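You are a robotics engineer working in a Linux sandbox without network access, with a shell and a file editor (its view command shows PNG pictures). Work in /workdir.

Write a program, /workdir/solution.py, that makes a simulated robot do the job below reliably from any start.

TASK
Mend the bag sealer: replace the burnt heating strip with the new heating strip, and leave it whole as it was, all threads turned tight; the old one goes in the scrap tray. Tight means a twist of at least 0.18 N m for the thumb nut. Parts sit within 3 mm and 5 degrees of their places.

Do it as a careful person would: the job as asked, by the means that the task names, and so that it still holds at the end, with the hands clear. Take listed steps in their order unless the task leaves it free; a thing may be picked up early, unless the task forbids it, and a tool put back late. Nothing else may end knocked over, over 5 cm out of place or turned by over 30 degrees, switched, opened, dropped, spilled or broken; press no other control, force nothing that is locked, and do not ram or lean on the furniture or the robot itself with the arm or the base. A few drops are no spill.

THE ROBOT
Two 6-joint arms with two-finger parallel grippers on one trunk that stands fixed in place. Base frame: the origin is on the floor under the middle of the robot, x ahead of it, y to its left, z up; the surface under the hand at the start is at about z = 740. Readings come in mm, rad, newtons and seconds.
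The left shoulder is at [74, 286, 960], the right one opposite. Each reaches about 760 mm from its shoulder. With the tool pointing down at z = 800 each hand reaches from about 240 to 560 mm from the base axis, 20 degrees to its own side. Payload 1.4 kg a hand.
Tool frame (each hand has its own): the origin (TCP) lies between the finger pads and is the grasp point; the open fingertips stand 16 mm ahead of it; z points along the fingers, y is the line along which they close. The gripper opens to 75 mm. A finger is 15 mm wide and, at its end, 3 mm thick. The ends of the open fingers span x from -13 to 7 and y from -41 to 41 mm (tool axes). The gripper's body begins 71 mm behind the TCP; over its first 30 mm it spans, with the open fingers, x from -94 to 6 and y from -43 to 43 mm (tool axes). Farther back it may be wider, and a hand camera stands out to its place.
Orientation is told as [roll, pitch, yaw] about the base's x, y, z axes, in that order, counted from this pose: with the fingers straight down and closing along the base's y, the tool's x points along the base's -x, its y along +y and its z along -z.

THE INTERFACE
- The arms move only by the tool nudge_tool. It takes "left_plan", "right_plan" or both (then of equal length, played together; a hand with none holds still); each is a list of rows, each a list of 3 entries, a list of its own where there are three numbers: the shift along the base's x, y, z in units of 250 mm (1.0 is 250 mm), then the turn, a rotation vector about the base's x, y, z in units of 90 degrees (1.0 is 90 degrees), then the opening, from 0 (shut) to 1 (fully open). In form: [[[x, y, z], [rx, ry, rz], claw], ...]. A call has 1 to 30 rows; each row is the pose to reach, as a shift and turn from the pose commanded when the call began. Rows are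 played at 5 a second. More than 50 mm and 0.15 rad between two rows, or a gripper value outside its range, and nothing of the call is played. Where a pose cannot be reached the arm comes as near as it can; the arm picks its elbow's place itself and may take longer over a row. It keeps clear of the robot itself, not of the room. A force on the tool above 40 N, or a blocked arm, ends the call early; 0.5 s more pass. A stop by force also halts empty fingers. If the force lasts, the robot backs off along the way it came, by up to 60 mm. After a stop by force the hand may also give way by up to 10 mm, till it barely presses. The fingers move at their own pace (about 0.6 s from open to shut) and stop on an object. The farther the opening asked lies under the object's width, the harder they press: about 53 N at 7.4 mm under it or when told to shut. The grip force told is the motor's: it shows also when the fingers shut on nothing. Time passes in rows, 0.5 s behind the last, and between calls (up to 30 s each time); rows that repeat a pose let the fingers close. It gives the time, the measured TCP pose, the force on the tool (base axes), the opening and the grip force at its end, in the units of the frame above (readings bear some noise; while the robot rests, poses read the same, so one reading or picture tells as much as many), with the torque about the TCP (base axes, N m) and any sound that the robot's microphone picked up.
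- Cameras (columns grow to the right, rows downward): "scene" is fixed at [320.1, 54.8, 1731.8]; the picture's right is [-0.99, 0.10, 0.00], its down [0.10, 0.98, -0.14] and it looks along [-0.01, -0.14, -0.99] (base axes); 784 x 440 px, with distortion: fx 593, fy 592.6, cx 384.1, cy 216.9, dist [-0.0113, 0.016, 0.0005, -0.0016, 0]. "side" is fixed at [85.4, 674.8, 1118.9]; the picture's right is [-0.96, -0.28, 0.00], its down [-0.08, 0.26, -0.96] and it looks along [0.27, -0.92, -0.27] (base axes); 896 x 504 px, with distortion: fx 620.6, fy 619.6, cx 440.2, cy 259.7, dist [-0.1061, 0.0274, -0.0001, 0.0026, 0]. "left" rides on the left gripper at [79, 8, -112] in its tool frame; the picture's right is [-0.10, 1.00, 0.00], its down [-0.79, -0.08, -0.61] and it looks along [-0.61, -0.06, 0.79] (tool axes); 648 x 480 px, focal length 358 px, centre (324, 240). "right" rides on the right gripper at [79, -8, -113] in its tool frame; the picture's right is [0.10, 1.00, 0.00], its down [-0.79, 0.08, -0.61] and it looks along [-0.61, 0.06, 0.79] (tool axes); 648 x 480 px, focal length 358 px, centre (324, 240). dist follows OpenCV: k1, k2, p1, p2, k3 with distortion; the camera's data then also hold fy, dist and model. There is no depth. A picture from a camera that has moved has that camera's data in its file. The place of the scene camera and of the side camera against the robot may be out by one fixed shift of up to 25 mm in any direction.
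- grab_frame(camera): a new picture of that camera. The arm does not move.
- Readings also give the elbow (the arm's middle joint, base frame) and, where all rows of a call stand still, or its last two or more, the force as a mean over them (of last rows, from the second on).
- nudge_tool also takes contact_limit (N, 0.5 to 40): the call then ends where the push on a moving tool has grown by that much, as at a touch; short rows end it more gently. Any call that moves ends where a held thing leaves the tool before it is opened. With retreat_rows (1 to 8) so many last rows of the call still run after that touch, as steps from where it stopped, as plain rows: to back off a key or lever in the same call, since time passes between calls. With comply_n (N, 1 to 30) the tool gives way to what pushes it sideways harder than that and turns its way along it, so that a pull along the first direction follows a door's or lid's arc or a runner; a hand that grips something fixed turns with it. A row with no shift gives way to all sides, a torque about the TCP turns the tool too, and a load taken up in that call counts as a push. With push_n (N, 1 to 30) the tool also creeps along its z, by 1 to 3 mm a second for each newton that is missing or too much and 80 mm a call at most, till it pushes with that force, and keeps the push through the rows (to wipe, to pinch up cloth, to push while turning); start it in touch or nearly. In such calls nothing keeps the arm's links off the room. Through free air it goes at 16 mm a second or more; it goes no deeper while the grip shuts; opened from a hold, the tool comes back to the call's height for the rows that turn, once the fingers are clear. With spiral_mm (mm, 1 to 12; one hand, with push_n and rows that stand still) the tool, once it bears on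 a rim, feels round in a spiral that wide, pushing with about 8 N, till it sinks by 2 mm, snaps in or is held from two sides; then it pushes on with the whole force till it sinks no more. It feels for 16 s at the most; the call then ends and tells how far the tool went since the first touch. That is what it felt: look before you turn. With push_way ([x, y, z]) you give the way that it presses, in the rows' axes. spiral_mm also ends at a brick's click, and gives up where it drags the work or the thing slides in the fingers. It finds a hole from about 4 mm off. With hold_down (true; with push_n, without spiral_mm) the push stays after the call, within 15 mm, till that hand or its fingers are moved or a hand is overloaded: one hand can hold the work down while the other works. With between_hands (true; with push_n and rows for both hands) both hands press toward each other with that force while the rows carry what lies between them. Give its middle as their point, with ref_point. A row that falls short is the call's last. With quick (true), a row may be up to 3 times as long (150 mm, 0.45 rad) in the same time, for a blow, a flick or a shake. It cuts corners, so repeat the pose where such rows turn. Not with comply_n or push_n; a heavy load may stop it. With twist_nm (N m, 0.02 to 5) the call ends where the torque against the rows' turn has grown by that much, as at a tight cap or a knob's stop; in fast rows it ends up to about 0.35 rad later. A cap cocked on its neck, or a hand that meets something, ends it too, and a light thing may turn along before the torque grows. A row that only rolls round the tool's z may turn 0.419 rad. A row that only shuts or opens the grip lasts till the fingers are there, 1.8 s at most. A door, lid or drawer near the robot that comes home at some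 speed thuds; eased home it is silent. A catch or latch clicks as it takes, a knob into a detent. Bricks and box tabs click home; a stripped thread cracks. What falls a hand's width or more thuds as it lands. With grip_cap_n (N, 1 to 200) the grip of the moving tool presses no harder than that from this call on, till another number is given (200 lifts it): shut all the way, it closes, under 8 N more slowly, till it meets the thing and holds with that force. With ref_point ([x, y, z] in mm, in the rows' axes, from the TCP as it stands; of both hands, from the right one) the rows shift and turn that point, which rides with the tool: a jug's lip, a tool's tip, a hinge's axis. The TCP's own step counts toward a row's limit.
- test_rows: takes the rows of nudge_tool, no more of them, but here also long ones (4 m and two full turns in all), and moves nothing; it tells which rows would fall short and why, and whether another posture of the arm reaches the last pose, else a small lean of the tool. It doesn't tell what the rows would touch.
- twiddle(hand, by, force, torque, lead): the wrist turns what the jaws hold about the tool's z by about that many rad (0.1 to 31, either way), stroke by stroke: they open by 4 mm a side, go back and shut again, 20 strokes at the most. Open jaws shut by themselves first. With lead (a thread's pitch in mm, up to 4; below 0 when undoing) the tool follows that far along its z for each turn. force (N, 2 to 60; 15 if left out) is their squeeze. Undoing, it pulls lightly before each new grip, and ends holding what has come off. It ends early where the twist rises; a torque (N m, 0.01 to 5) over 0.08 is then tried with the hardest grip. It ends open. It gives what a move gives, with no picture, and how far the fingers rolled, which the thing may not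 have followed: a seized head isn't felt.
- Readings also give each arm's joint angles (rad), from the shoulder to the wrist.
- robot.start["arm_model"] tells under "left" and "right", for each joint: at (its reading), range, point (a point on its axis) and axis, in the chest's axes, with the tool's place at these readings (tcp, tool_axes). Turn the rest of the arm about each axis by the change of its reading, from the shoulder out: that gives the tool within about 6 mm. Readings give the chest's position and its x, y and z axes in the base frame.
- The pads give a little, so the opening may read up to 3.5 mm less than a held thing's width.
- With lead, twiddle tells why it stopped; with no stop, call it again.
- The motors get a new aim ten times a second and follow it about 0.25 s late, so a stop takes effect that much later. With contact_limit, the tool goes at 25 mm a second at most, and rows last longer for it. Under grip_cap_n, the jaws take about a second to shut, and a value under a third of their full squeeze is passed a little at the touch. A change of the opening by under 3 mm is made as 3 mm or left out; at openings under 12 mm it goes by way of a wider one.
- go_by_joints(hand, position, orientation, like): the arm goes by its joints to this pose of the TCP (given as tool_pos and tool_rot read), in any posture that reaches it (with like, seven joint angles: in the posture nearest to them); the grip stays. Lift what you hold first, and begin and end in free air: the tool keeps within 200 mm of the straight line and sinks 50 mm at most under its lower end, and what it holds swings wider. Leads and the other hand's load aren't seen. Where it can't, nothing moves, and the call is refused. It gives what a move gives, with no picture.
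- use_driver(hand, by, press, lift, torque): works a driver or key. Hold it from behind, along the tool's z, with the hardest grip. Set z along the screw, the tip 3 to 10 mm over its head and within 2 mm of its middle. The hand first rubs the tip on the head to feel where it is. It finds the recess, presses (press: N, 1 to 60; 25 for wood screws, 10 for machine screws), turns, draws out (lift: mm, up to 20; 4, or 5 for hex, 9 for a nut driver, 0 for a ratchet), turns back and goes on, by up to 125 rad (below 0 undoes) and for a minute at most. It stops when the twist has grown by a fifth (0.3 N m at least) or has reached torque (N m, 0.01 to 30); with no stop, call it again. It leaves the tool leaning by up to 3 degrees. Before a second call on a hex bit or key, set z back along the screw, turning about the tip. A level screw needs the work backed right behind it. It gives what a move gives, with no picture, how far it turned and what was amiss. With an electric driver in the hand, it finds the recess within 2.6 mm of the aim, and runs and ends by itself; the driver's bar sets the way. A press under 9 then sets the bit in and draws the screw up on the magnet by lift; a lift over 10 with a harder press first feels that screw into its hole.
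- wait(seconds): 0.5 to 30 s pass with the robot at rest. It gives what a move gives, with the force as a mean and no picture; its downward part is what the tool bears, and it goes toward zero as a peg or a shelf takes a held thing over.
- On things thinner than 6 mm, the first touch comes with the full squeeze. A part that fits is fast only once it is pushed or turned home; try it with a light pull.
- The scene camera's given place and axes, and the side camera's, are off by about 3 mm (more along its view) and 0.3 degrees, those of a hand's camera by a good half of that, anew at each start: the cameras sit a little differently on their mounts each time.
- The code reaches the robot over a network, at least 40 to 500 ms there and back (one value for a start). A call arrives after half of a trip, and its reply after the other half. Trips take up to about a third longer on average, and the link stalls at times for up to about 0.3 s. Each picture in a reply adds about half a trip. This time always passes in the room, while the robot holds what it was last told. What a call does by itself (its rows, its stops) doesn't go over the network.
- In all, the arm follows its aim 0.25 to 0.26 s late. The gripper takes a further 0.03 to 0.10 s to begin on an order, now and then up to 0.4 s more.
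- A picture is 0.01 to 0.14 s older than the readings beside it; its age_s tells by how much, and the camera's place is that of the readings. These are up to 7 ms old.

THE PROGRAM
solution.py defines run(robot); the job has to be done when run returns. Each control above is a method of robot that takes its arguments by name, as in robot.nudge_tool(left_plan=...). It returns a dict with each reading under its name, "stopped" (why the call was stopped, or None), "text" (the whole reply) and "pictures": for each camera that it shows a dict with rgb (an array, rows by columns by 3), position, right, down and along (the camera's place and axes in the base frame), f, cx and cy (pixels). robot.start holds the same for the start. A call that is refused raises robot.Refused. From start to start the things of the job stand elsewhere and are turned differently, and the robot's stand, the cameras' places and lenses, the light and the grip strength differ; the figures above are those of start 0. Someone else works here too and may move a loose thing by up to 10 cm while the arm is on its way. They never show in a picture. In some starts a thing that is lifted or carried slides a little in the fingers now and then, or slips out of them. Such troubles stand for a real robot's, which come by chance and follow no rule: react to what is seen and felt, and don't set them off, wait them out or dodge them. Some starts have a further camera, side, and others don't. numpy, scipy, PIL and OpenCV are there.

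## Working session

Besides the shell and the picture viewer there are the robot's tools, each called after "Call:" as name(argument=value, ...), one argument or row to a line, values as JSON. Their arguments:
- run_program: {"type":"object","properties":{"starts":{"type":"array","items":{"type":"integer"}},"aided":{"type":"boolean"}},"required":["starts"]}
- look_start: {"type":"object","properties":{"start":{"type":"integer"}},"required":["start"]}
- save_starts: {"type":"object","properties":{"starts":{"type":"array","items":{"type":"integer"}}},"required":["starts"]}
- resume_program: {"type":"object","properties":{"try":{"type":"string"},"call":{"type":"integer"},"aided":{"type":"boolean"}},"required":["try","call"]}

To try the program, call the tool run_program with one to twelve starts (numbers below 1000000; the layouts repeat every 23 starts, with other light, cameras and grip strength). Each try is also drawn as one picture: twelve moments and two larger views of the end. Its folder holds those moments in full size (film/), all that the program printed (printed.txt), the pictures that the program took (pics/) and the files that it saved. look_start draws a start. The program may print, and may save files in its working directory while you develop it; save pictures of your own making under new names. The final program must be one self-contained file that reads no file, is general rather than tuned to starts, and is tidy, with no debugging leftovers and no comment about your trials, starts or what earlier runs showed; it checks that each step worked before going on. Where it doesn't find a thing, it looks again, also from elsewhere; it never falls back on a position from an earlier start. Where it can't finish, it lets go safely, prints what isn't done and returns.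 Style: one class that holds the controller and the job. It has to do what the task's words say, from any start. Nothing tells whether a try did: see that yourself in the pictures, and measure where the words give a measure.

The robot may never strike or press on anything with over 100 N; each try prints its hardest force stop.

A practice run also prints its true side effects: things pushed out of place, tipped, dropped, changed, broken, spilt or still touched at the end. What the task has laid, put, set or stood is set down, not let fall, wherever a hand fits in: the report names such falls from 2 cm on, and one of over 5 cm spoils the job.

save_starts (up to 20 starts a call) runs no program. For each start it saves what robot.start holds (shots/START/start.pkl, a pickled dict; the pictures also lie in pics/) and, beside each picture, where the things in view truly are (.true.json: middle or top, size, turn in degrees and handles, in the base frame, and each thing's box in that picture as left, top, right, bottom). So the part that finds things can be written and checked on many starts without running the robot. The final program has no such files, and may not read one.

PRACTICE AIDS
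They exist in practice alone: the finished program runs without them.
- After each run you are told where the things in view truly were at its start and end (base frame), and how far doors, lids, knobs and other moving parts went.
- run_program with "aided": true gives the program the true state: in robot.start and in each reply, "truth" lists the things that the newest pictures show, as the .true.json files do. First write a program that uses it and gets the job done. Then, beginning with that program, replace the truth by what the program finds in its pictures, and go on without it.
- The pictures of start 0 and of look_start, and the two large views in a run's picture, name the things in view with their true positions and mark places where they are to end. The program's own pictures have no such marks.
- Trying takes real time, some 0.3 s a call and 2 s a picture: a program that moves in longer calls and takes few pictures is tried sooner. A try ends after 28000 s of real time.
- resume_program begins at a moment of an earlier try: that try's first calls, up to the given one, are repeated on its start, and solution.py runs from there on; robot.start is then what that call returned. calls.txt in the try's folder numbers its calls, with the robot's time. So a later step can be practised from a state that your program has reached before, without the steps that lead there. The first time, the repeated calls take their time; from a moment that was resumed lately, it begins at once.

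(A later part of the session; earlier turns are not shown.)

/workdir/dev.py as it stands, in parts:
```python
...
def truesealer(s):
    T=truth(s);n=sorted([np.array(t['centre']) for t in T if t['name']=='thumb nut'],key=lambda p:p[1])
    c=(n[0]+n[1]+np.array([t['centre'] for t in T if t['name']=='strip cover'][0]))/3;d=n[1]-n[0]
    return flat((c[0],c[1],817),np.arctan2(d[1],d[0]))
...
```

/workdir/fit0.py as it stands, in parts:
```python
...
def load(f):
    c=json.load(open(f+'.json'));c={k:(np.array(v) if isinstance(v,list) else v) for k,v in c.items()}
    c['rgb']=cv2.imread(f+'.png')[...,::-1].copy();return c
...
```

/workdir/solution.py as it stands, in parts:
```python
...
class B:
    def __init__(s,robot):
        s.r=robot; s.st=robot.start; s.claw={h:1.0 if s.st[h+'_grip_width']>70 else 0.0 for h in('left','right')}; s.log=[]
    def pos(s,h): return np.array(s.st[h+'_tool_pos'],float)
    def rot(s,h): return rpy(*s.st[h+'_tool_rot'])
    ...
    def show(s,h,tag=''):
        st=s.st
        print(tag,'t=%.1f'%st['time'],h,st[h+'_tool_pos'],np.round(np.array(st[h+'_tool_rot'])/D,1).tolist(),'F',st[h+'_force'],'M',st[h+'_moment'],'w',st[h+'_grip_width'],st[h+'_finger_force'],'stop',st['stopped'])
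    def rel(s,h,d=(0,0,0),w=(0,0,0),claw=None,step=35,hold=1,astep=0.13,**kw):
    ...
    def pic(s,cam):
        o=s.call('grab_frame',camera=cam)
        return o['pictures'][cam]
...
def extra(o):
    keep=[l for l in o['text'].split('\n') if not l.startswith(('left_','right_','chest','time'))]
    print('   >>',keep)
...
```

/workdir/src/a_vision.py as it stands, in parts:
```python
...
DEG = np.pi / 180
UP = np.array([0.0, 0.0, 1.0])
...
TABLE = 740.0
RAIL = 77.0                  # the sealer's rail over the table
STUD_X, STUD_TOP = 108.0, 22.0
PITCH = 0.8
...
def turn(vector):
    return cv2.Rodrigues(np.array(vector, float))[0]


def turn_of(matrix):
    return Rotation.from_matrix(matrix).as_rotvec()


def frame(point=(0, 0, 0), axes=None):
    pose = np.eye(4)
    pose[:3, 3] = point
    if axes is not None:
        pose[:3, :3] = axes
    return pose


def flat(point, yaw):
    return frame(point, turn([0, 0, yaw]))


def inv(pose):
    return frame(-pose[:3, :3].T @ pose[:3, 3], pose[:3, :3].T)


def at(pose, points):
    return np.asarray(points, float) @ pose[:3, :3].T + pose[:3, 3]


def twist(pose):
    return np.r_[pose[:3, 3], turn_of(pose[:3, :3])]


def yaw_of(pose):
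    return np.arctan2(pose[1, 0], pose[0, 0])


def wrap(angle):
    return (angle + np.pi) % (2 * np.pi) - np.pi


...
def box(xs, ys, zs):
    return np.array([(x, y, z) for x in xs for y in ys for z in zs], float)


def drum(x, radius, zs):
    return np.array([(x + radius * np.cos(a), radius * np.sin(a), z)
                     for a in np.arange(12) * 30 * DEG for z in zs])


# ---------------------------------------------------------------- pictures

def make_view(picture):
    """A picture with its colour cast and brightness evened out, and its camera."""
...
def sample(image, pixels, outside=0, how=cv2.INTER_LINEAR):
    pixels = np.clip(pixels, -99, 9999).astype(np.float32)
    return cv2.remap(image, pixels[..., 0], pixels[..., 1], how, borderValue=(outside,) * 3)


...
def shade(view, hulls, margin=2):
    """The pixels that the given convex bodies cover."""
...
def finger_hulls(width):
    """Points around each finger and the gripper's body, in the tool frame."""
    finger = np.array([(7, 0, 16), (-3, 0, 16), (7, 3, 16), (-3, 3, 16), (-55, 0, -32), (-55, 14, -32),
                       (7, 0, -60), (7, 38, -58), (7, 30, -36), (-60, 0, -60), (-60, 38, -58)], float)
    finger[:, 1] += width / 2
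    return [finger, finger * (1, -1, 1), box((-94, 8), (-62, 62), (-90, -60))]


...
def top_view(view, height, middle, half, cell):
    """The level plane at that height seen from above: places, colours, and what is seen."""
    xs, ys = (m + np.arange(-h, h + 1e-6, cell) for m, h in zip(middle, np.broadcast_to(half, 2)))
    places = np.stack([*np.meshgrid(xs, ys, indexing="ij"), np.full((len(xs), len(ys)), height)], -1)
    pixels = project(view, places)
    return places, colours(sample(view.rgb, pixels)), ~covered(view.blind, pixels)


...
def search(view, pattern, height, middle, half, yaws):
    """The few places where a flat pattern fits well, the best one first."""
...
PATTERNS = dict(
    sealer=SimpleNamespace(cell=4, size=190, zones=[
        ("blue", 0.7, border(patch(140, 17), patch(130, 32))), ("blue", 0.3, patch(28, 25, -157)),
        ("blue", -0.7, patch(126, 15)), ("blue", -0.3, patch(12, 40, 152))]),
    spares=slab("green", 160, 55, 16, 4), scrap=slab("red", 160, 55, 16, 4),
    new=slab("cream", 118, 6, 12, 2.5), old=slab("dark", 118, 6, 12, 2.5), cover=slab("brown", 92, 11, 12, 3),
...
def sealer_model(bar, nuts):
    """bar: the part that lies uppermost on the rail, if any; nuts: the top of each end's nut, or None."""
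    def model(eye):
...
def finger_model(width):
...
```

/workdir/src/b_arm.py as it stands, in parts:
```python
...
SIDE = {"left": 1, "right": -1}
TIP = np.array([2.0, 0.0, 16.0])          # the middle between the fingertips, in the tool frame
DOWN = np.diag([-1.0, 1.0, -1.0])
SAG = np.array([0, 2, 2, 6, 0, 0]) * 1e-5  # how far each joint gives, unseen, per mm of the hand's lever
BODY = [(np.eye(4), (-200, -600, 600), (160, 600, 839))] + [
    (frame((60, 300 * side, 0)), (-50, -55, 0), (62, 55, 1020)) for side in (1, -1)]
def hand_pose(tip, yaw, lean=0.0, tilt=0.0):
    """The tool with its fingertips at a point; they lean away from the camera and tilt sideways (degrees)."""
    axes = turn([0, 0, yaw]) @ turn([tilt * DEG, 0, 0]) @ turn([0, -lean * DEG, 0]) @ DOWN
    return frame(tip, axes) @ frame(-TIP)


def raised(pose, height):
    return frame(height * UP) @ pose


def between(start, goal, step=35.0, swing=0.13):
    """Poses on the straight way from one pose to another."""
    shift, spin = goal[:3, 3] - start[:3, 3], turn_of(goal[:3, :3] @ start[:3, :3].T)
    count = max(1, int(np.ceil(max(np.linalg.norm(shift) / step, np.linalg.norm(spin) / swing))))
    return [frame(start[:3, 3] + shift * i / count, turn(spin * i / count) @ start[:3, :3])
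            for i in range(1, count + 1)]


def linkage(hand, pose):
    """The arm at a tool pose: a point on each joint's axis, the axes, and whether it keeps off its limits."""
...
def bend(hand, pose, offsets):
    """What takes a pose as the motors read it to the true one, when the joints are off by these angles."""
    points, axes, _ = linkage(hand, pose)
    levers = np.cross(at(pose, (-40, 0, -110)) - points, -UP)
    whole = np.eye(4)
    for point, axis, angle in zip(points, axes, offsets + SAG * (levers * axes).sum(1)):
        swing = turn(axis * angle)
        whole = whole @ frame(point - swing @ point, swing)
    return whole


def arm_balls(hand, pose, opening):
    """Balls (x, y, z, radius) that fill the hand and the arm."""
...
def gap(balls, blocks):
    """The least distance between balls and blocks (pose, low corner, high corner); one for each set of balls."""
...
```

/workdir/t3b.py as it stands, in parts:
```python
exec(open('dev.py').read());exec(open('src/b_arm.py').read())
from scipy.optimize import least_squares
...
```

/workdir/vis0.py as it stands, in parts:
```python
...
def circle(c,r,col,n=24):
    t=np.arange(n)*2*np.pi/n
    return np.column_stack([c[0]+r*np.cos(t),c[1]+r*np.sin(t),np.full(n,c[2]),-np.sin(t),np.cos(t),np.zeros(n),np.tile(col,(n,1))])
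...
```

```bash
cd /workdir && python - <<'EOF'
s=open('src/b_arm.py').read()
a=s.index('SAG = ');s=s[:a]+s[s.index('\n',a)+1:]
s=s.replace('''    levers = np.cross(at(pose, (-40, 0, -110)) - points, -UP)
''','').replace("offsets + SAG * (levers * axes).sum(1)","offsets")
open('src/b_arm.py','w').write(s)
EOF
cat > src/c_job.py <<'EOF'


# ---------------------------------------------------------------- the job

def part(title, model, pattern, half, depth, seat, grips):
    """half: half its length and width; depth: its height; seat: its place on the sealer."""
    xs = np.linspace(half[1] - half[0], half[0] - half[1], 12 if half[0] > 20 else 1)
    return SimpleNamespace(title=title, model=model, pattern=pattern, half=half, depth=depth, seat=frame(seat),
                           grips=grips, round=half[0] == half[1],
                           hull=box((-half[0], half[0]), (-half[1], half[1]), (-depth, 0)),
                           balls=np.array([(x, 0, -depth / 2, half[1]) for x in xs]))


def bar_grips(depth):
    """Ways to hold a bar near its hole at -x, the best first. Only level ones can set it on the studs."""
    ways = [(lean, 0) for lean in (0, 10, -10, 20, 30)] + [(0, side * tilt) for tilt in (10, 15, 20, 24) for side in (1, -1)]
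    return [hand_pose((40 - STUD_X, 0, 2 - depth + 0.12 * abs(tilt)), 0, lean, tilt) for lean, tilt in ways]


NUT_GRIPS = [hand_pose((0, 0, -10.5), 0, lean) for lean in (15, 10, 20, 25, 5, 30, 0, 35)]
PARTS = dict(
    old=part("burnt strip", old_strip_model, PATTERNS["old"], (118, 7), 9, (0, 0, 9), bar_grips(9)),
    new=part("new strip", new_strip_model, PATTERNS["new"], (118, 7), 9, (0, 0, 9), bar_grips(9)),
    cover=part("strip cover", cover_model, PATTERNS["cover"], (123, 12), 11, (0, 0, 12), bar_grips(11)),
    rear=part("rear nut", nut_model, PATTERNS["nut"], (13, 13), 14, (-STUD_X, 0, 26), NUT_GRIPS),
    front=part("front nut", nut_model, PATTERNS["nut"], (13, 13), 14, (STUD_X, 0, 26), NUT_GRIPS))
HOME = {"left": hand_pose((230, 400, 975), 0.4), "right": hand_pose((235, -340, 975), 0)}
HOVER = 28.0


class Setback(Exception):
    """A step went wrong and can be tried again."""


class Mender:
    """The controller and the job."""

    def __init__(self, robot):
        self.robot, self.state = robot, robot.start
        self.opening = dict(left=75.0, right=75.0)
        self.camera = {hand: inv(self.reading(hand)) @ make_view(robot.start["pictures"][hand]).pose for hand in SIDE}
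        self.mount = {hand: np.zeros(3) for hand in SIDE}    # how far each hand's camera sits from its given place
        self.shift = np.zeros(3)                             # the same for the scene camera
        # Each arm's joint offsets, then the sealer's x, y and yaw, with their covariance.
        self.belief = np.zeros(15)
        self.doubt = np.diag(np.r_[np.tile([1.2, 1.5, 1.8, 2.5, 1.5, 3.0], 2) * DEG, 25, 25, DEG] ** 2)
        self.lying = {}                                      # poses of the trays and of the loose parts
        self.fitted = {"old": 0.0, "cover": 0.0, "rear": 0.0, "front": 0.0}    # each one's height over its seat
        self.held = None
        self.overview = None

    # ------------------------------------------------------------ where the hands and the things are

    def reading(self, hand):
        return frame(self.state[f"{hand}_tool_pos"], Rotation.from_euler("xyz", self.state[f"{hand}_tool_rot"]).as_matrix() @ DOWN)

    def bent(self, hand, reading, belief=None):
        first = 0 if hand == "left" else 6
        return bend(hand, reading, (self.belief if belief is None else belief)[first:first + 6])

    def tool(self, hand):
        reading = self.reading(hand)
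        return self.bent(hand, reading) @ reading

    def as_read(self, hand, pose):
        return inv(self.bent(hand, inv(self.bent(hand, pose)) @ pose)) @ pose

    def sealer(self, belief=None):
        x, y, yaw = (self.belief if belief is None else belief)[12:]
        return flat((x, y, TABLE + RAIL), yaw)

    def place_of(self, name):
        return raised(self.sealer() @ PARTS[name].seat, self.fitted[name]) if name in self.fitted else self.lying[name]

    def blocks(self, but=()):
        """What stands in the way, apart from the things named."""
        sealer, loose = self.sealer(), [name for name in [*self.fitted, *self.lying] if name in PARTS and name not in but]
        blocks = [(np.eye(4), (0, -900, 0), (1000, 900, TABLE - 2)), (sealer, (-188, -43, -RAIL), (132, 43, -2)),
                  (sealer, (-110, 0, -65), (60, 54, -25)), (sealer, (-194, -32, 0), (-152, 32, 50)),
                  (sealer @ frame((-172, 0, 37), turn([0, 40 * DEG, 0])), (-340, -26, -24), (0, 26, 26))]
        return blocks + [(self.place_of(name), PARTS[name].hull[0], PARTS[name].hull[-1]) for name in loose]

    def room(self, hand, pose, opening, blocks):
        """How far the arm keeps from the things at a pose; far below 0 if it can't get there."""
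        reading = self.as_read(hand, pose)
        if not linkage(hand, reading)[2] or gap(arm_balls(hand, reading, opening)[:-4], BODY) < 0:
            return -99.0
        return gap(arm_balls(hand, pose, opening), blocks)

    # ------------------------------------------------------------ moving

    def play(self, hand, poses, openings=None, **options):
        """Take a hand through poses, five a second. Returns why the robot stopped, if it did."""
        openings = np.broadcast_to(self.opening[hand] if openings is None else openings, len(poses))
        self.opening[hand] = float(openings[-1])
        for first in range(0, len(poses), 22):
            now, rows = self.reading(hand), []
            for pose, opening in zip(poses[first:first + 22], openings[first:]):
                aim = self.as_read(hand, pose)
                rows.append([((aim[:3, 3] - now[:3, 3]) / 250).tolist(),
                             (turn_of(aim[:3, :3] @ now[:3, :3].T) / (90 * DEG)).tolist(), float(opening) / 75])
            self.state = self.robot.nudge_tool(**{f"{hand}_plan": rows}, **options)
            if self.state["stopped"]:
                break
        self.check_grip()
        return self.state["stopped"]

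    def check_grip(self):
        if self.held and self.state[f"{self.held.hand}_grip_width"] < 2 * PARTS[self.held.name].half[1] - 6.5:
            name, self.held = self.held.name, None
            raise Setback(f"the {PARTS[name].title} slipped out of the fingers")

    def go(self, hand, pose, opening=None, step=35.0, **options):
        return self.play(hand, between(self.tool(hand), pose, step) + [pose], opening, **options)

    def off(self, hand, pose):
        """From the fingertips to where they would be at a pose."""
        return at(pose, TIP) - at(self.tool(hand), TIP)

    def settle(self, hand, pose, within, opening=None, step=12.0):
        for _ in range(4):
            self.go(hand, pose, opening, step)
            if np.linalg.norm(self.off(hand, pose)[:2]) < within:
                break

    def set_fingers(self, hand, opening):
        self.play(hand, [self.tool(hand)] * 3, opening)

    def aloft(self, hand, pose):
        """The pose lifted over the sealer, and drawn in as far as the arm needs for that."""
        pose = raised(pose, max(0, TABLE + RAIL + 65 - at(pose, TIP)[2]))
        inward = np.array([60, 300 * SIDE[hand], pose[2, 3]]) - pose[:3, 3]
        ways = [frame(inward * k / np.linalg.norm(inward)) @ pose for k in range(0, 120, 10)]
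        return next((way for way in ways if linkage(hand, self.as_read(hand, way))[2]), pose)

    def travel(self, hand, goal, opening=None):
        """Take a hand through free air by the shortest way that has room."""
        other = "left" if hand == "right" else "right"
        if goal is not HOME[hand] and np.linalg.norm(self.off(other, HOME[other])) > 30:
            self.travel(other, HOME[other])
        now, held = self.tool(hand), self.held if self.held and self.held.hand == hand else None
        blocks = self.blocks()
        width = 2 * PARTS[held.name].half[1] if held else max(self.opening[hand], opening or 0)

        def room(pose):
            least = self.room(hand, pose, width, blocks)
            if held:
                balls = PARTS[held.name].balls.copy()
                balls[:, :3] = at(pose @ held.pose, balls[:, :3])
                least = min(least, gap(balls, blocks + BODY) + 4)
            return least

        hubs = [hand_pose((x, y * SIDE[hand], 930), yaw) for x, y in ((310, 150), (300, 300), (330, 0))
                for yaw in (-0.5 * SIDE[hand], yaw_of(goal) + np.pi)]
        up, over = self.aloft(hand, now), self.aloft(hand, goal)
        routes = [[goal], [up, goal], [over, goal], [up, over, goal]] + [[up, hub, over, goal] for hub in hubs]
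        needed, best = min(14, room(now) - 2, room(goal) - 2), (-np.inf, None)
        for route in routes:
            poses = [pose for start, end in zip([now] + route, route) for pose in between(start, end)]
            least = min(room(pose) for start, end in zip([now] + route, route) for pose in between(start, end, 15))
            best = max(best, (least, poses), key=lambda entry: entry[0])
            if least >= max(needed, 0):
                break
        if best[0] < -3:
            raise Setback(f"no free way for the {hand} hand")
        if self.play(hand, best[1] + [goal], opening) or np.linalg.norm(self.off(hand, goal)) > 20:
            raise Setback(f"the {hand} arm was stopped on its way")

    def lower(self, hand, pose, limit=8.0):
        """Go down to a pose, gently. Returns how far above it the hand came to rest."""
        for firmness in (limit, limit + 6):
            stopped = self.go(hand, pose, step=4.0, contact_limit=firmness)
            if not stopped or self.off(hand, pose)[2] > -3:
                break
        return -self.off(hand, pose)[2]

    # ------------------------------------------------------------ seeing

    def look(self, hand):
        view = make_view(self.robot.grab_frame(camera=hand)["pictures"][hand])
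        view.hand, view.reading = hand, view.pose @ inv(self.camera[hand])
        self.aim_view(view)
        view.blind |= shade(view, [at(view.tool, hull) for hull in finger_hulls(self.state[f"{hand}_grip_width"])], 3)
        return view

    def aim_view(self, view):
        view.tool = self.bent(view.hand, view.reading) @ view.reading
        view.pose = view.tool @ frame(self.mount[view.hand]) @ self.camera[view.hand]

    def find_mount(self, hand):
        """Measure how the hand's camera sits, by where it sees the open fingertips."""
        view = make_view(self.robot.grab_frame(camera=hand)["pictures"][hand])
        view.pose = self.camera[hand]
        found = locate(view, finger_model(self.state[f"{hand}_grip_width"]), np.eye(4), (2, 2, 2, 0.01, 0.01, 0.01), span=4)
        if found.share > 0.3:
            self.mount[hand] = -found.pose[:3, 3]

    def sealer_edges(self):
        bar = next((name for name in ("cover", "new", "old") if name in self.fitted), None)
        return sealer_model(bar, {end: 26 + self.fitted[name] if name in self.fitted else None
                                  for end, name in ((-1, "rear"), (1, "front"))})

    def see_sealer(self, view, span=8):
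        """Find the sealer in a hand's view and learn the arm's offsets from it. Returns its pose as that view has it."""
        guess, hand = self.sealer(), view.hand
        about = np.array([np.clip(at(inv(guess), view.tool[:3, 3])[0], -STUD_X, STUD_X), 0, 0])
        found = locate(view, self.sealer_edges(), guess, (15, 15, 6, 3, 3, 4), about, span, span // 5)
        if found.share < 0.6:
            if span < 30:
                return self.see_sealer(view, 32)
            raise Setback("the sealer isn't where it was")
        as_read = inv(self.bent(hand, view.reading)) @ found.pose

        def miss(belief):
            seen = self.bent(hand, view.reading, belief) @ as_read
            return twist(frame(-about) @ inv(self.sealer(belief)) @ seen @ frame(about))

        now = miss(self.belief)
        slopes = np.column_stack([(miss(self.belief + 1e-5 * e) - now) / 1e-5 for e in np.eye(15)])
        noise = found.doubt + np.diag(np.r_[0.6, 0.6, 0.8, np.full(3, 0.25 * DEG)] ** 2)
        self.doubt += np.diag(np.r_[np.full(12, 0.03 * DEG), 0.2, 0.2, 0.05 * DEG] ** 2)
        if now @ np.linalg.solve(slopes @ self.doubt @ slopes.T + noise, now) > 30:
            self.doubt[12:, 12:] += np.diag([20, 20, 5 * DEG]) ** 2
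        gain = self.doubt @ slopes.T @ np.linalg.inv(slopes @ self.doubt @ slopes.T + noise)
        self.belief -= gain @ now
        self.doubt -= gain @ slopes @ self.doubt
        self.aim_view(view)
        return self.bent(hand, view.reading) @ as_read

    def see_part(self, view, name, guess):
        """Find a part that lies near the guess, by the end that is under the hand."""
        thing = PARTS[name]
        about = (0, 0, 0) if thing.round else (-90, 0, 0)
        for span in (8, 30):
            found = locate(view, thing.model, guess, (15, 15, 2.5, 0.6, 0.6, 0.01 if thing.round else 5),
                           about, span, 0 if thing.round else span // 4)
            if found.share > 0.6:
                return found.pose
        raise Setback(f"the {thing.title} isn't where it was")

    def see_held(self, view):
        """Measure how the part sits in the fingers, and hide it from what else is sought in the view."""
        thing = PARTS[self.held.name]
        guess = view.tool @ self.held.pose
        spread = (2, 0.6, 1.0, 1.5, 3, 0.01) if thing.round else (4, 0.6, 2, 2, 4, 0.8)
        found = locate(view, thing.model, guess, spread, at(inv(self.held.pose), TIP), 0 if thing.round else 8)
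        if found.share < 0.45:
            raise Setback(f"the {thing.title} sits askew in the fingers")
        self.held.pose = inv(view.tool) @ found.pose
        view.blind |= shade(view, [at(found.pose, drum(0, 13, (-14, 0)) if thing.round else thing.hull)])

    def look_over(self):
        """With both hands out of the way, take the scene camera's view of the table."""
        for hand in SIDE:
            if np.linalg.norm(self.off(hand, HOME[hand])) > 30:
                self.travel(hand, HOME[hand])
        view = make_view(self.robot.grab_frame(camera="scene")["pictures"]["scene"])
        view.pose[:3, 3] += self.shift
        for hand in SIDE:
            view.blind |= shade(view, [ball[:3] + box(*[(-ball[3], ball[3])] * 3) for ball in arm_balls(hand, self.tool(hand), 75)])
        self.overview = view

    def spot_sealer(self):
        """The sealer's pose in the scene camera's view."""
        places = search(self.overview, PATTERNS["sealer"], TABLE + RAIL, (450, -100), (200, 280), np.arange(0, 360, 4) * DEG)
        tries = [locate(self.overview, self.sealer_edges(), place, (10, 10, 12, 0.3, 0.3, 3), span=10, swing=3) for place in places[:1]]
        if not tries or tries[0].share < 0.4:
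            raise Setback("the sealer isn't to be seen")
        return tries[0].pose

    def spot_tray(self, name):
        places = search(self.overview, PATTERNS[name], TABLE + 12, (370, 0), (230, 420), np.arange(0, 180, 2) * DEG)
        if places:
            self.lying[name] = raised(places[0], -8)

    def floor_at(self, point):
        """The height of what a loose part lies on there."""
        trays = [self.lying[name] for name in ("spares", "scrap") if name in self.lying]
        return TABLE + 4 * any(np.all(abs(at(inv(tray), point)[:2]) < (160, 55)) for tray in trays)

    def spot_part(self, name):
        """Find a loose part in the scene camera's view."""
        thing, view = PARTS[name], SimpleNamespace(**vars(self.overview))
        others = [other for other in [*self.fitted, *self.lying] if other in PARTS and other != name]
        view.blind = view.blind | shade(view, [at(self.place_of(other), PARTS[other].hull) for other in others], 0)
        places = search(view, thing.pattern, TABLE + 2 + thing.depth, (380, -30), (230, 430),
                        [0] if thing.round else np.arange(0, 180, 2) * DEG)
        tries = [locate(view, thing.model, raised(place, self.floor_at(place[:3, 3]) - TABLE - 2),
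                        (5, 5, 0.5, 0.1, 0.1, 2), span=6, swing=0 if thing.round else 2) for place in places]
        best = max(tries, key=lambda found: found.share, default=None)
        if not best or best.share < 0.35:
            raise Setback(f"the {thing.title} isn't to be seen")
        self.lying[name] = flat(best.pose[:3, 3], yaw_of(best.pose))

    def survey(self):
        """Find the things, and learn how the cameras and the arms are off."""
        for hand in SIDE:
            self.play(hand, between(self.tool(hand), HOME[hand]) + [HOME[hand]], 75)
            self.find_mount(hand)
        self.look_over()
        seen = self.spot_sealer()
        self.belief[12:] = *seen[:2, 3], yaw_of(seen)
        for hand, name in (("left", "front"), ("right", "rear")):
            for height, swing, inward in ((70, 0, 30), (45, 35, 0)):
                nut = self.place_of(name)[:3, 3]
                yaw = np.arctan2(nut[1] - 300 * SIDE[hand], nut[0] - 60)
                ways = (hand_pose(nut + height * UP - back * turn([0, 0, yaw])[:, 0], yaw - swing * DEG * SIDE[hand], 15)
                        for back in range(inward, 200, 10))
                self.travel(hand, next(way for way in ways if self.room(hand, way, 75, self.blocks()) > 15))
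                self.see_sealer(self.look(hand), 32)
        self.look_over()
        self.shift = self.sealer()[:3, 3] - self.spot_sealer()[:3, 3]
        self.overview.pose[:3, 3] += self.shift
        self.spot_tray("spares")
        self.spot_tray("scrap")
        self.spot_part("new")

    # ------------------------------------------------------------ planning

    def way_to_hold(self, hand, name, pose, grip):
        """Of the equal turns of a part at that pose, one in which the hand can hold it with that grip, or None."""
        thing, blocks = PARTS[name], self.blocks([name, "old", "new", "cover"] if pose[2, 3] > TABLE + RAIL else [name])
        ways = [pose @ flat((0, 0, 0), np.pi * k) for k in (0, 1)]
        if thing.round:
            yaw = np.arctan2(pose[1, 3] - 300 * SIDE[hand], pose[0, 3] - 60)
            ways = [flat(pose[:3, 3], yaw + k * DEG) for k in (0, 25, -25, 50, -50, 75, -75)]
        return next((way for way in ways if all(
            self.room(hand, raised(way @ grip, height), 2 * thing.half[1] + 12, blocks[1:]) > 4 for height in (0, HOVER))), None)

    def holds(self, name, poses, grips):
        """Each (hand, grip, pose) by which a part can be held at one of the poses."""
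        for grip in grips:
            for hand in ("right", "left"):
                way = next((way for way in (self.way_to_hold(hand, name, pose, grip) for pose in poses) if way is not None), None)
                if way is not None:
                    yield SimpleNamespace(hand=hand, grip=grip, pose=way)

    def free_spots(self, name, near):
        """Places on the bare table where a part can lie with room around it, the nearest first."""
        thing = PARTS[name]
        places, maps, seen = top_view(self.overview, TABLE, (390, -20), (240, 440), 5)
        bare = ((maps["table"] > 0.5) & seen & (places[..., 0] < 565)).astype(np.uint8)
        clear = cv2.distanceTransform(cv2.morphologyEx(bare, cv2.MORPH_CLOSE, np.ones((2, 2), np.uint8)), cv2.DIST_L2, 3) * 5
        yaws = [0] if thing.round else yaw_of(self.sealer()) + np.arange(-60, 61, 15) * DEG
        poses = np.array([flat(place + thing.depth * UP, yaw) for place in places[::3, ::3].reshape(-1, 3) for yaw in yaws])
        balls = np.tile(thing.balls, (len(poses), 1, 1))
        balls[..., :3] = thing.balls[:, :3] @ poses[:, :3, :3].transpose(0, 2, 1) + poses[:, None, :3, 3]
        cells = (balls[..., 1::-1] - places[0, 0, 1::-1]) / 5
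        trays = [(self.lying[tray], (-160, -55, -4), (160, 55, 12)) for tray in ("spares", "scrap") if tray in self.lying]
        free = np.minimum(gap(balls, self.blocks([name])[1:] + trays + BODY), sample(clear, cells).min(1) - thing.half[1])
        cost = np.linalg.norm(poses[:, :2, 3] - near[:2, 3], axis=1) - 4 * np.minimum(free, 35)
        return [poses[i] for i in np.argsort(cost) if free[i] > 12]

    def way_to_park(self, name, takes, then=None):
        """A free spot and the one of the ways to take the part that can put it there.

        then: ways to hold it, one of which must be able to take it from that spot.
        """
        for take in takes:
            for spot in self.free_spots(name, take.pose)[:1500:3]:
                way = self.way_to_hold(take.hand, name, spot, take.grip)
                if way is not None and (then is None or any(
                        self.way_to_hold(hold.hand, name, spot, hold.grip) is not None for hold in then)):
                    return take, way
        raise Setback(f"no place to put the {PARTS[name].title} down")

    def plan_turning(self, name):
        """The hand, the grip and the range of yaws with which a nut is best turned on its stud."""
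        seat, blocks, best = self.sealer() @ PARTS[name].seat, self.blocks(PARTS), None
        for hand in SIDE:
            ahead = np.arctan2(seat[1, 3] - 300 * SIDE[hand], seat[0, 3] - 60)
            for rank, grip in enumerate(NUT_GRIPS):
                def fits(yaw, height=0):
                    return self.room(hand, raised(flat(seat[:3, 3], yaw) @ grip, height), 38, blocks) > 8

                if not fits(ahead, HOVER):
                    continue
                low, high = (ahead + side * 5 * DEG * next(k for k in range(17) if k == 16 or not fits(ahead + side * (k + 1) * 5 * DEG, 4))
                             for side in (-1, 1))
                score = min(high - low, 2.4) - 0.1 * rank - 0.05 * np.hypot(*(seat[:2, 3] - (60, 300 * SIDE[hand]))) / 100
                if high - low > 0.6 and (not best or score > best.score):
                    spare = max(0, high - low - 2.4) / 2
                    best = SimpleNamespace(hand=hand, grip=grip, low=low + spare, high=high - spare, score=score,
                                           pose=flat(seat[:3, 3], ahead))
        if not best:
            raise Setback(f"no hand can turn the {PARTS[name].title}")
        return best

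    # ------------------------------------------------------------ taking and putting

    def approach(self, name, take):
        """Bring the open fingers around a part, looking first. Returns the part's pose as the hand has it."""
        thing, hand, pose = PARTS[name], take.hand, take.pose
        for _ in range(3):
            self.travel(hand, raised(pose @ take.grip, HOVER), 2 * thing.half[1] + 22)
            view = self.look(hand)
            if name in self.fitted:
                seen = raised(self.see_sealer(view) @ thing.seat, self.fitted[name])
            else:
                seen = self.see_part(view, name, pose)
                self.lying[name] = flat(seen[:3, 3], yaw_of(seen))
            turned = 0 if thing.round else wrap(2 * (yaw_of(seen) - yaw_of(pose))) / 2
            before, pose = pose, flat(seen[:3, 3], yaw_of(pose) + turned)
            if np.linalg.norm(at(pose @ take.grip, TIP) - at(before @ take.grip, TIP)) < 7 and abs(turned) < 4 * DEG:
                break
        if not thing.round:
            pose[2, 3] += (at(seen, at(inv(seen), at(pose @ take.grip, TIP)) * (1, 1, 0)) - pose[:3, 3])[2]
        self.settle(hand, raised(pose @ take.grip, thing.depth + 5), 1.5, 2 * thing.half[1] + 12)
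        if self.lower(hand, pose @ take.grip) > 3.5:
            raise Setback(f"the fingers don't get around the {thing.title}")
        return pose

    def grasp(self, name, hand, pose):
        """Shut the fingers on a part that lies between them at that pose."""
        self.set_fingers(hand, 0)
        if not -5 < self.state[f"{hand}_grip_width"] - 2 * PARTS[name].half[1] < 2.5:
            raise Setback(f"the fingers missed the {PARTS[name].title}")
        held = inv(self.tool(hand)) @ pose
        if not PARTS[name].round:
            held = frame((0, 0, 0), turn([0, 0, wrap(np.pi - yaw_of(held))])) @ held
        held[1, 3] -= at(held, at(inv(held), TIP) * (0 if PARTS[name].round else (1, 0, 1)))[1]
        self.held = SimpleNamespace(name=name, hand=hand, pose=held)

    def lift(self, height=HOVER):
        """Lift the held part clear of where it lay."""
        hand, name = self.held.hand, self.held.name
        self.lying[name] = self.place_of(name)
        self.fitted.pop(name, None)
        self.go(hand, raised(self.tool(hand), height), step=5.0)
        del self.lying[name]

    def put(self, pose):
        """Set the held part down at a pose."""
        hand, name = self.held.hand, self.held.name
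        self.travel(hand, raised(pose @ inv(self.held.pose), HOVER))
        self.see_held(self.look(hand))
        goal = pose @ inv(self.held.pose)
        self.go(hand, raised(goal, 14), step=12.0)
        if self.lower(hand, raised(goal, -1.5), 5.0) > 8:
            raise Setback(f"something is under the {PARTS[name].title}")
        self.lying[name] = pose
        self.let_go()

    def let_go(self):
        hand, thing, self.held = self.held.hand, PARTS[self.held.name], None
        self.set_fingers(hand, 2 * thing.half[1] + 10)
        self.go(hand, raised(self.tool(hand), HOVER), step=12.0)

    def fetch(self, name, goals, grips):
        """Take a part so that it can be brought to one of the goals; if need be, by way of a free spot.

        Returns that goal.
        """
        ends = list(self.holds(name, goals, grips))
        if not ends:
            raise Setback(f"no hand can bring the {PARTS[name].title} to its place")
        for _ in range(2):
            for end in ends:
                way = self.way_to_hold(end.hand, name, self.place_of(name), end.grip)
                if way is not None:
                    self.grasp(name, end.hand, self.approach(name, SimpleNamespace(hand=end.hand, grip=end.grip, pose=way)))
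                    self.lift()
                    return end.pose
            self.park(name, ends)
        raise Setback(f"the {PARTS[name].title} can't be taken")

    def park(self, name, then):
        """Move a part to a free spot from which one of those ways to hold it can take it."""
        take, spot = self.way_to_park(name, self.holds(name, [self.place_of(name)], PARTS[name].grips), then)
        self.grasp(name, take.hand, self.approach(name, take))
        self.lift()
        self.put(spot)

    # ------------------------------------------------------------ nuts

    def stroke(self, plan, point, start, end, squeeze):
        """Shut the fingers on a nut and turn it quickly from one yaw to another."""
        yaws = np.linspace(start, end, int(abs(end - start) / 0.38) + 2)
        poses = [flat(point, yaw) @ plan.grip for yaw in [start, *yaws, end]]
        self.play(plan.hand, poses, squeeze, quick=True)
        if self.state[f"{plan.hand}_grip_width"] < 20:
            raise Setback("the fingers missed the nut")

    def swing_back(self, plan, point, start, end):
        yaws = np.linspace(start, end, int(abs(end - start) / 0.38) + 2)
        self.play(plan.hand, [flat(point, yaw) @ plan.grip for yaw in [start, *yaws, end]], 37, quick=True)

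    def unscrew(self, name):
        """Turn a nut off its stud and put it on the table."""
        plan = self.plan_turning(name)
        hand, thing = plan.hand, PARTS[name]
        _, spot = self.way_to_park(name, [plan])
        point, yaw = self.approach(name, plan)[:3, 3], yaw_of(plan.pose)
        for _ in range(60):
            self.swing_back(plan, point, yaw, plan.low)
            yaw = plan.high
            self.stroke(plan, point, plan.low, yaw, 17)
            rise = min(PITCH * (plan.high - plan.low) / (2 * np.pi), 5.3 - self.fitted[name])
            self.fitted[name] += rise
            point = point + rise * UP
            if self.fitted[name] > 5.2:
                yaw = yaw_of(plan.pose)
                self.go(hand, flat(point, yaw) @ plan.grip)
                self.grasp(name, hand, flat(point, yaw))
                before = self.tool(hand)
                self.go(hand, raised(before, 12), step=2.0, contact_limit=9)
                if self.off(hand, before)[2] < -7:
                    self.lift(HOVER - 12)
                    return self.put(spot)
                self.held = None
                self.fitted[name] -= 0.5
        raise Setback(f"the {thing.title} doesn't come off")
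EOF
cat > src/d_run.py <<'EOF'

    def run(self):
        self.survey()
        self.unscrew("front")
        self.unscrew("rear")
        self.park("cover", list(self.holds("cover", [self.place_of("cover")], PARTS["cover"].grips[:3])))
        tray = self.lying["scrap"]
        self.put(self.fetch("old", [tray @ frame((0, 0, 9))], PARTS["old"].grips[:5]))


def run(robot):
    Mender(robot).run()
EOF
cat > src/z_dev.py <<'EOF'


# ================= DEV ONLY =================
import pickle as _pk, time as _tm, functools as _ft, os as _os, traceback as _tb
_log = open('log.txt', 'w'); _n = [0]; _M = [None]
np.set_printoptions(suppress=True, linewidth=200)
def L(*a):
    m = _M[0]
    print('%6.1f #%d' % (m.state['time'] if m else 0, _n[0]), *[np.round(x, 2) if isinstance(x, (np.ndarray, float, np.floating)) else x for x in a], file=_log, flush=True)
def pp(T): return '%s %s' % (T[:3, 3].round(1), (Rotation.from_matrix(T[:3, :3]).as_euler('xyz') / DEG).round(1))
def tw(T): return (twist(T) / (1, 1, 1, DEG, DEG, DEG)).round(2)
class _Rb:
    def __init__(s, r): s._r = r; s.start = r.start; s.Refused = r.Refused; s.truth = None
    def __getattr__(s, k):
        f = getattr(s._r, k)
        def g(**kw):
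            _n[0] += 1; o = f(**kw)
            if o.get('truth'): s.truth = o['truth']
            if 'time' in o and k != 'grab_frame':
                h = 'left' if 'left_plan' in kw or kw.get('hand') == 'left' else 'right'
                ex = [l[:200] for l in o['text'].split('\n') if not l.startswith(('left_', 'right_', 'chest', 'time', 'left joints', 'right joints'))]
                rows = kw.get(h + '_plan', [[[0] * 3, [0] * 3, 0]])
                print('%6.1f #%d   %s %s n%d d%s r%s %s -> %s F%s M%s w%.1f %.0fN %s' % (o['time'], _n[0], k[:5], h[0], len(rows), (np.array(rows[-1][0]) * 250).round(1), (np.array(rows[-1][1]) * 90).round(1),
                      {a: b for a, b in kw.items() if 'plan' not in a} or '', o[h + '_tool_pos'], o[h + '_force'], o[h + '_moment'], o[h + '_grip_width'], o[h + '_finger_force'], ex or ''), file=_log, flush=True)
            return o
        return g
_locate = locate; _k = [0]
def locate(view, model, guess, spread, about=(0, 0, 0), span=0, swing=0):
    f = _locate(view, model, guess, spread, about, span, swing); _k[0] += 1
    L('  locate', _k[0], model.__qualname__.split('.')[0], 'span', span, 'share', f.share, 'chg', f.change / (1, 1, 1, DEG, DEG, DEG), 'sd', np.sqrt(np.diag(f.doubt)) / (1, 1, 1, DEG, DEG, DEG))
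    im = np.clip(view.rgb[..., ::-1] * 1.1, 0, 255).astype('u1'); im[view.blind > 0, 2] = np.maximum(im[view.blind > 0, 2], 70)
    for p, g, s in zip(f.pixels, f.good, f.shown):
        if s: cv2.circle(im, (int(p[0] * 16), int(p[1] * 16)), 8, (0, 255, 0) if g else (0, 0, 255), -1, cv2.LINE_AA, 4)
    cv2.imwrite('fit%03d.jpg' % _k[0], im)
    return f
def _wrap(name):
    f = getattr(Mender, name)
    @_ft.wraps(f)
    def g(self, *a, **kw):
        L('>', name, *[x for x in a if isinstance(x, str)]); t = _tm.process_time()
        try: r = f(self, *a, **kw)
        except Setback as e:
            if not hasattr(e, 'seen'): L('!! SETBACK', name, e); e.seen = 1
            raise
        if name == 'see_sealer': L('   belief', self.belief[:12] / DEG, self.belief[12:] / (1, 1, DEG), 'resid', tw(inv(self.sealer()) @ r))
        if name == 'see_held': L('   held', pp(self.held.pose))
        if name == 'plan_turning': L('   plan', r.hand, 'lean', np.arccos(-r.grip[2, 2]) / DEG, r.low / DEG, r.high / DEG)
        if name == 'way_to_park': L('   spot', r[0].hand, pp(r[1]), 'cpu', _tm.process_time() - t)
        if name == 'survey': L('   shift', self.shift, 'mount', self.mount['left'], self.mount['right'], {k: pp(v) for k, v in self.lying.items()})
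        if name in _CK:
            _pk.dump({k: v for k, v in vars(self).items() if k not in ('robot', 'state')}, open('ck%d.pkl' % _n[0], 'wb')); L('CHECKPOINT', name, _n[0])
        return r
    setattr(Mender, name, g)
_CK = ('survey', 'unscrew', 'put', 'install', 'screw_on', 'lift', 'start_nut')
for _x in _CK + ('see_sealer', 'see_held', 'plan_turning', 'way_to_park', 'approach', 'park', 'fetch', 'regroup', 'tighten'):
    if hasattr(Mender, _x): _wrap(_x)
_RESUME = None; _TODO = None
def run(robot):
    r = _Rb(robot)
    if _RESUME:
        m = Mender.__new__(Mender); m.__dict__.update(_pk.load(open(_RESUME[0], 'rb'))); m.robot, m.state = r, robot.start; _n[0] = _RESUME[1]
    else: m = Mender(r)
    _M[0] = m
    try: (_TODO or Mender.run)(m)
    except Exception as e:
        _tb.print_exc(file=_log); _log.flush(); print('EXC', repr(e)[:300])
    print('cpu %.0f' % _tm.process_time())
EOF
cat > build.sh <<'EOF'
#!/bin/bash
# build.sh [final | extra.py]
cd /workdir
cat src/a_vision.py src/b_arm.py src/c_job.py src/d_run.py > solution.py
if [ "$1" != final ]; then cat src/z_dev.py $1 >> solution.py; fi
python -m py_compile solution.py
EOF
chmod +x build.sh; ./build.sh
```

```text
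(no output)
```

Call:
run_program(
  starts=[4],
  aided=true,
)

```text
start 4: the program ran to its end; ended at 162 s after 68 calls; force stops 0; side effects: sealer nut is still touched; picture: runs/012_start4/film.png
truly, at the start (base frame, mm): bag sealer middle [442.0, -47.0, 803.0], turned -97.0 degrees; new heating strip middle [243.0, -80.0, 748.0], turned 88.0 degrees; strip cover middle [450.0, -20.0, 823.0], turned -97.0 degrees; thumb nut middle [463.0, 87.0, 836.0], turned -97.0 degrees; thumb nut middle [436.0, -127.0, 836.0], turned -97.0 degrees; scrap tray top [344.0, 268.0, 744.0], turned 178.0 degrees; sealer arm middle [410.0, -319.0, 958.0], turned to 140.0 degrees (shut 0.0, open 140.0); spares tray middle [248.0, -53.0, 748.0], turned -90.0 degrees; scrap tray middle [344.0, 268.0, 748.0], turned 178.0 degrees
truly, at the end (base frame, mm): bag sealer middle [441.0, -47.0, 803.0], turned -97.0 degrees; new heating strip middle [243.0, -80.0, 748.0], turned 88.0 degrees; strip cover middle [449.0, -19.0, 823.0], turned -97.0 degrees; thumb nut middle [462.0, 88.0, 841.0], turned 7.0 degrees; thumb nut middle [435.0, -127.0, 836.0], turned -97.0 degrees; scrap tray top [344.0, 268.0, 744.0], turned 178.0 degrees; sealer arm middle [411.0, -319.0, 958.0], turned to 140.0 degrees (shut 0.0, open 140.0); bag sealer leaflet middle [675.0, 57.0, 873.0], turned -85.0 degrees; scrap tray middle [344.0, 268.0, 748.0], turned 178.0 degrees; spares tray middle [248.0, -53.0, 748.0], turned -90.0 degrees
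truly, parts that move: sealer arm turns from 0 (shut) to 140 (open) degrees: 140 at the start, 140 to 140 on the way, 140 at the end
EXC Setback('the fingers missed the nut')
cpu 12
```

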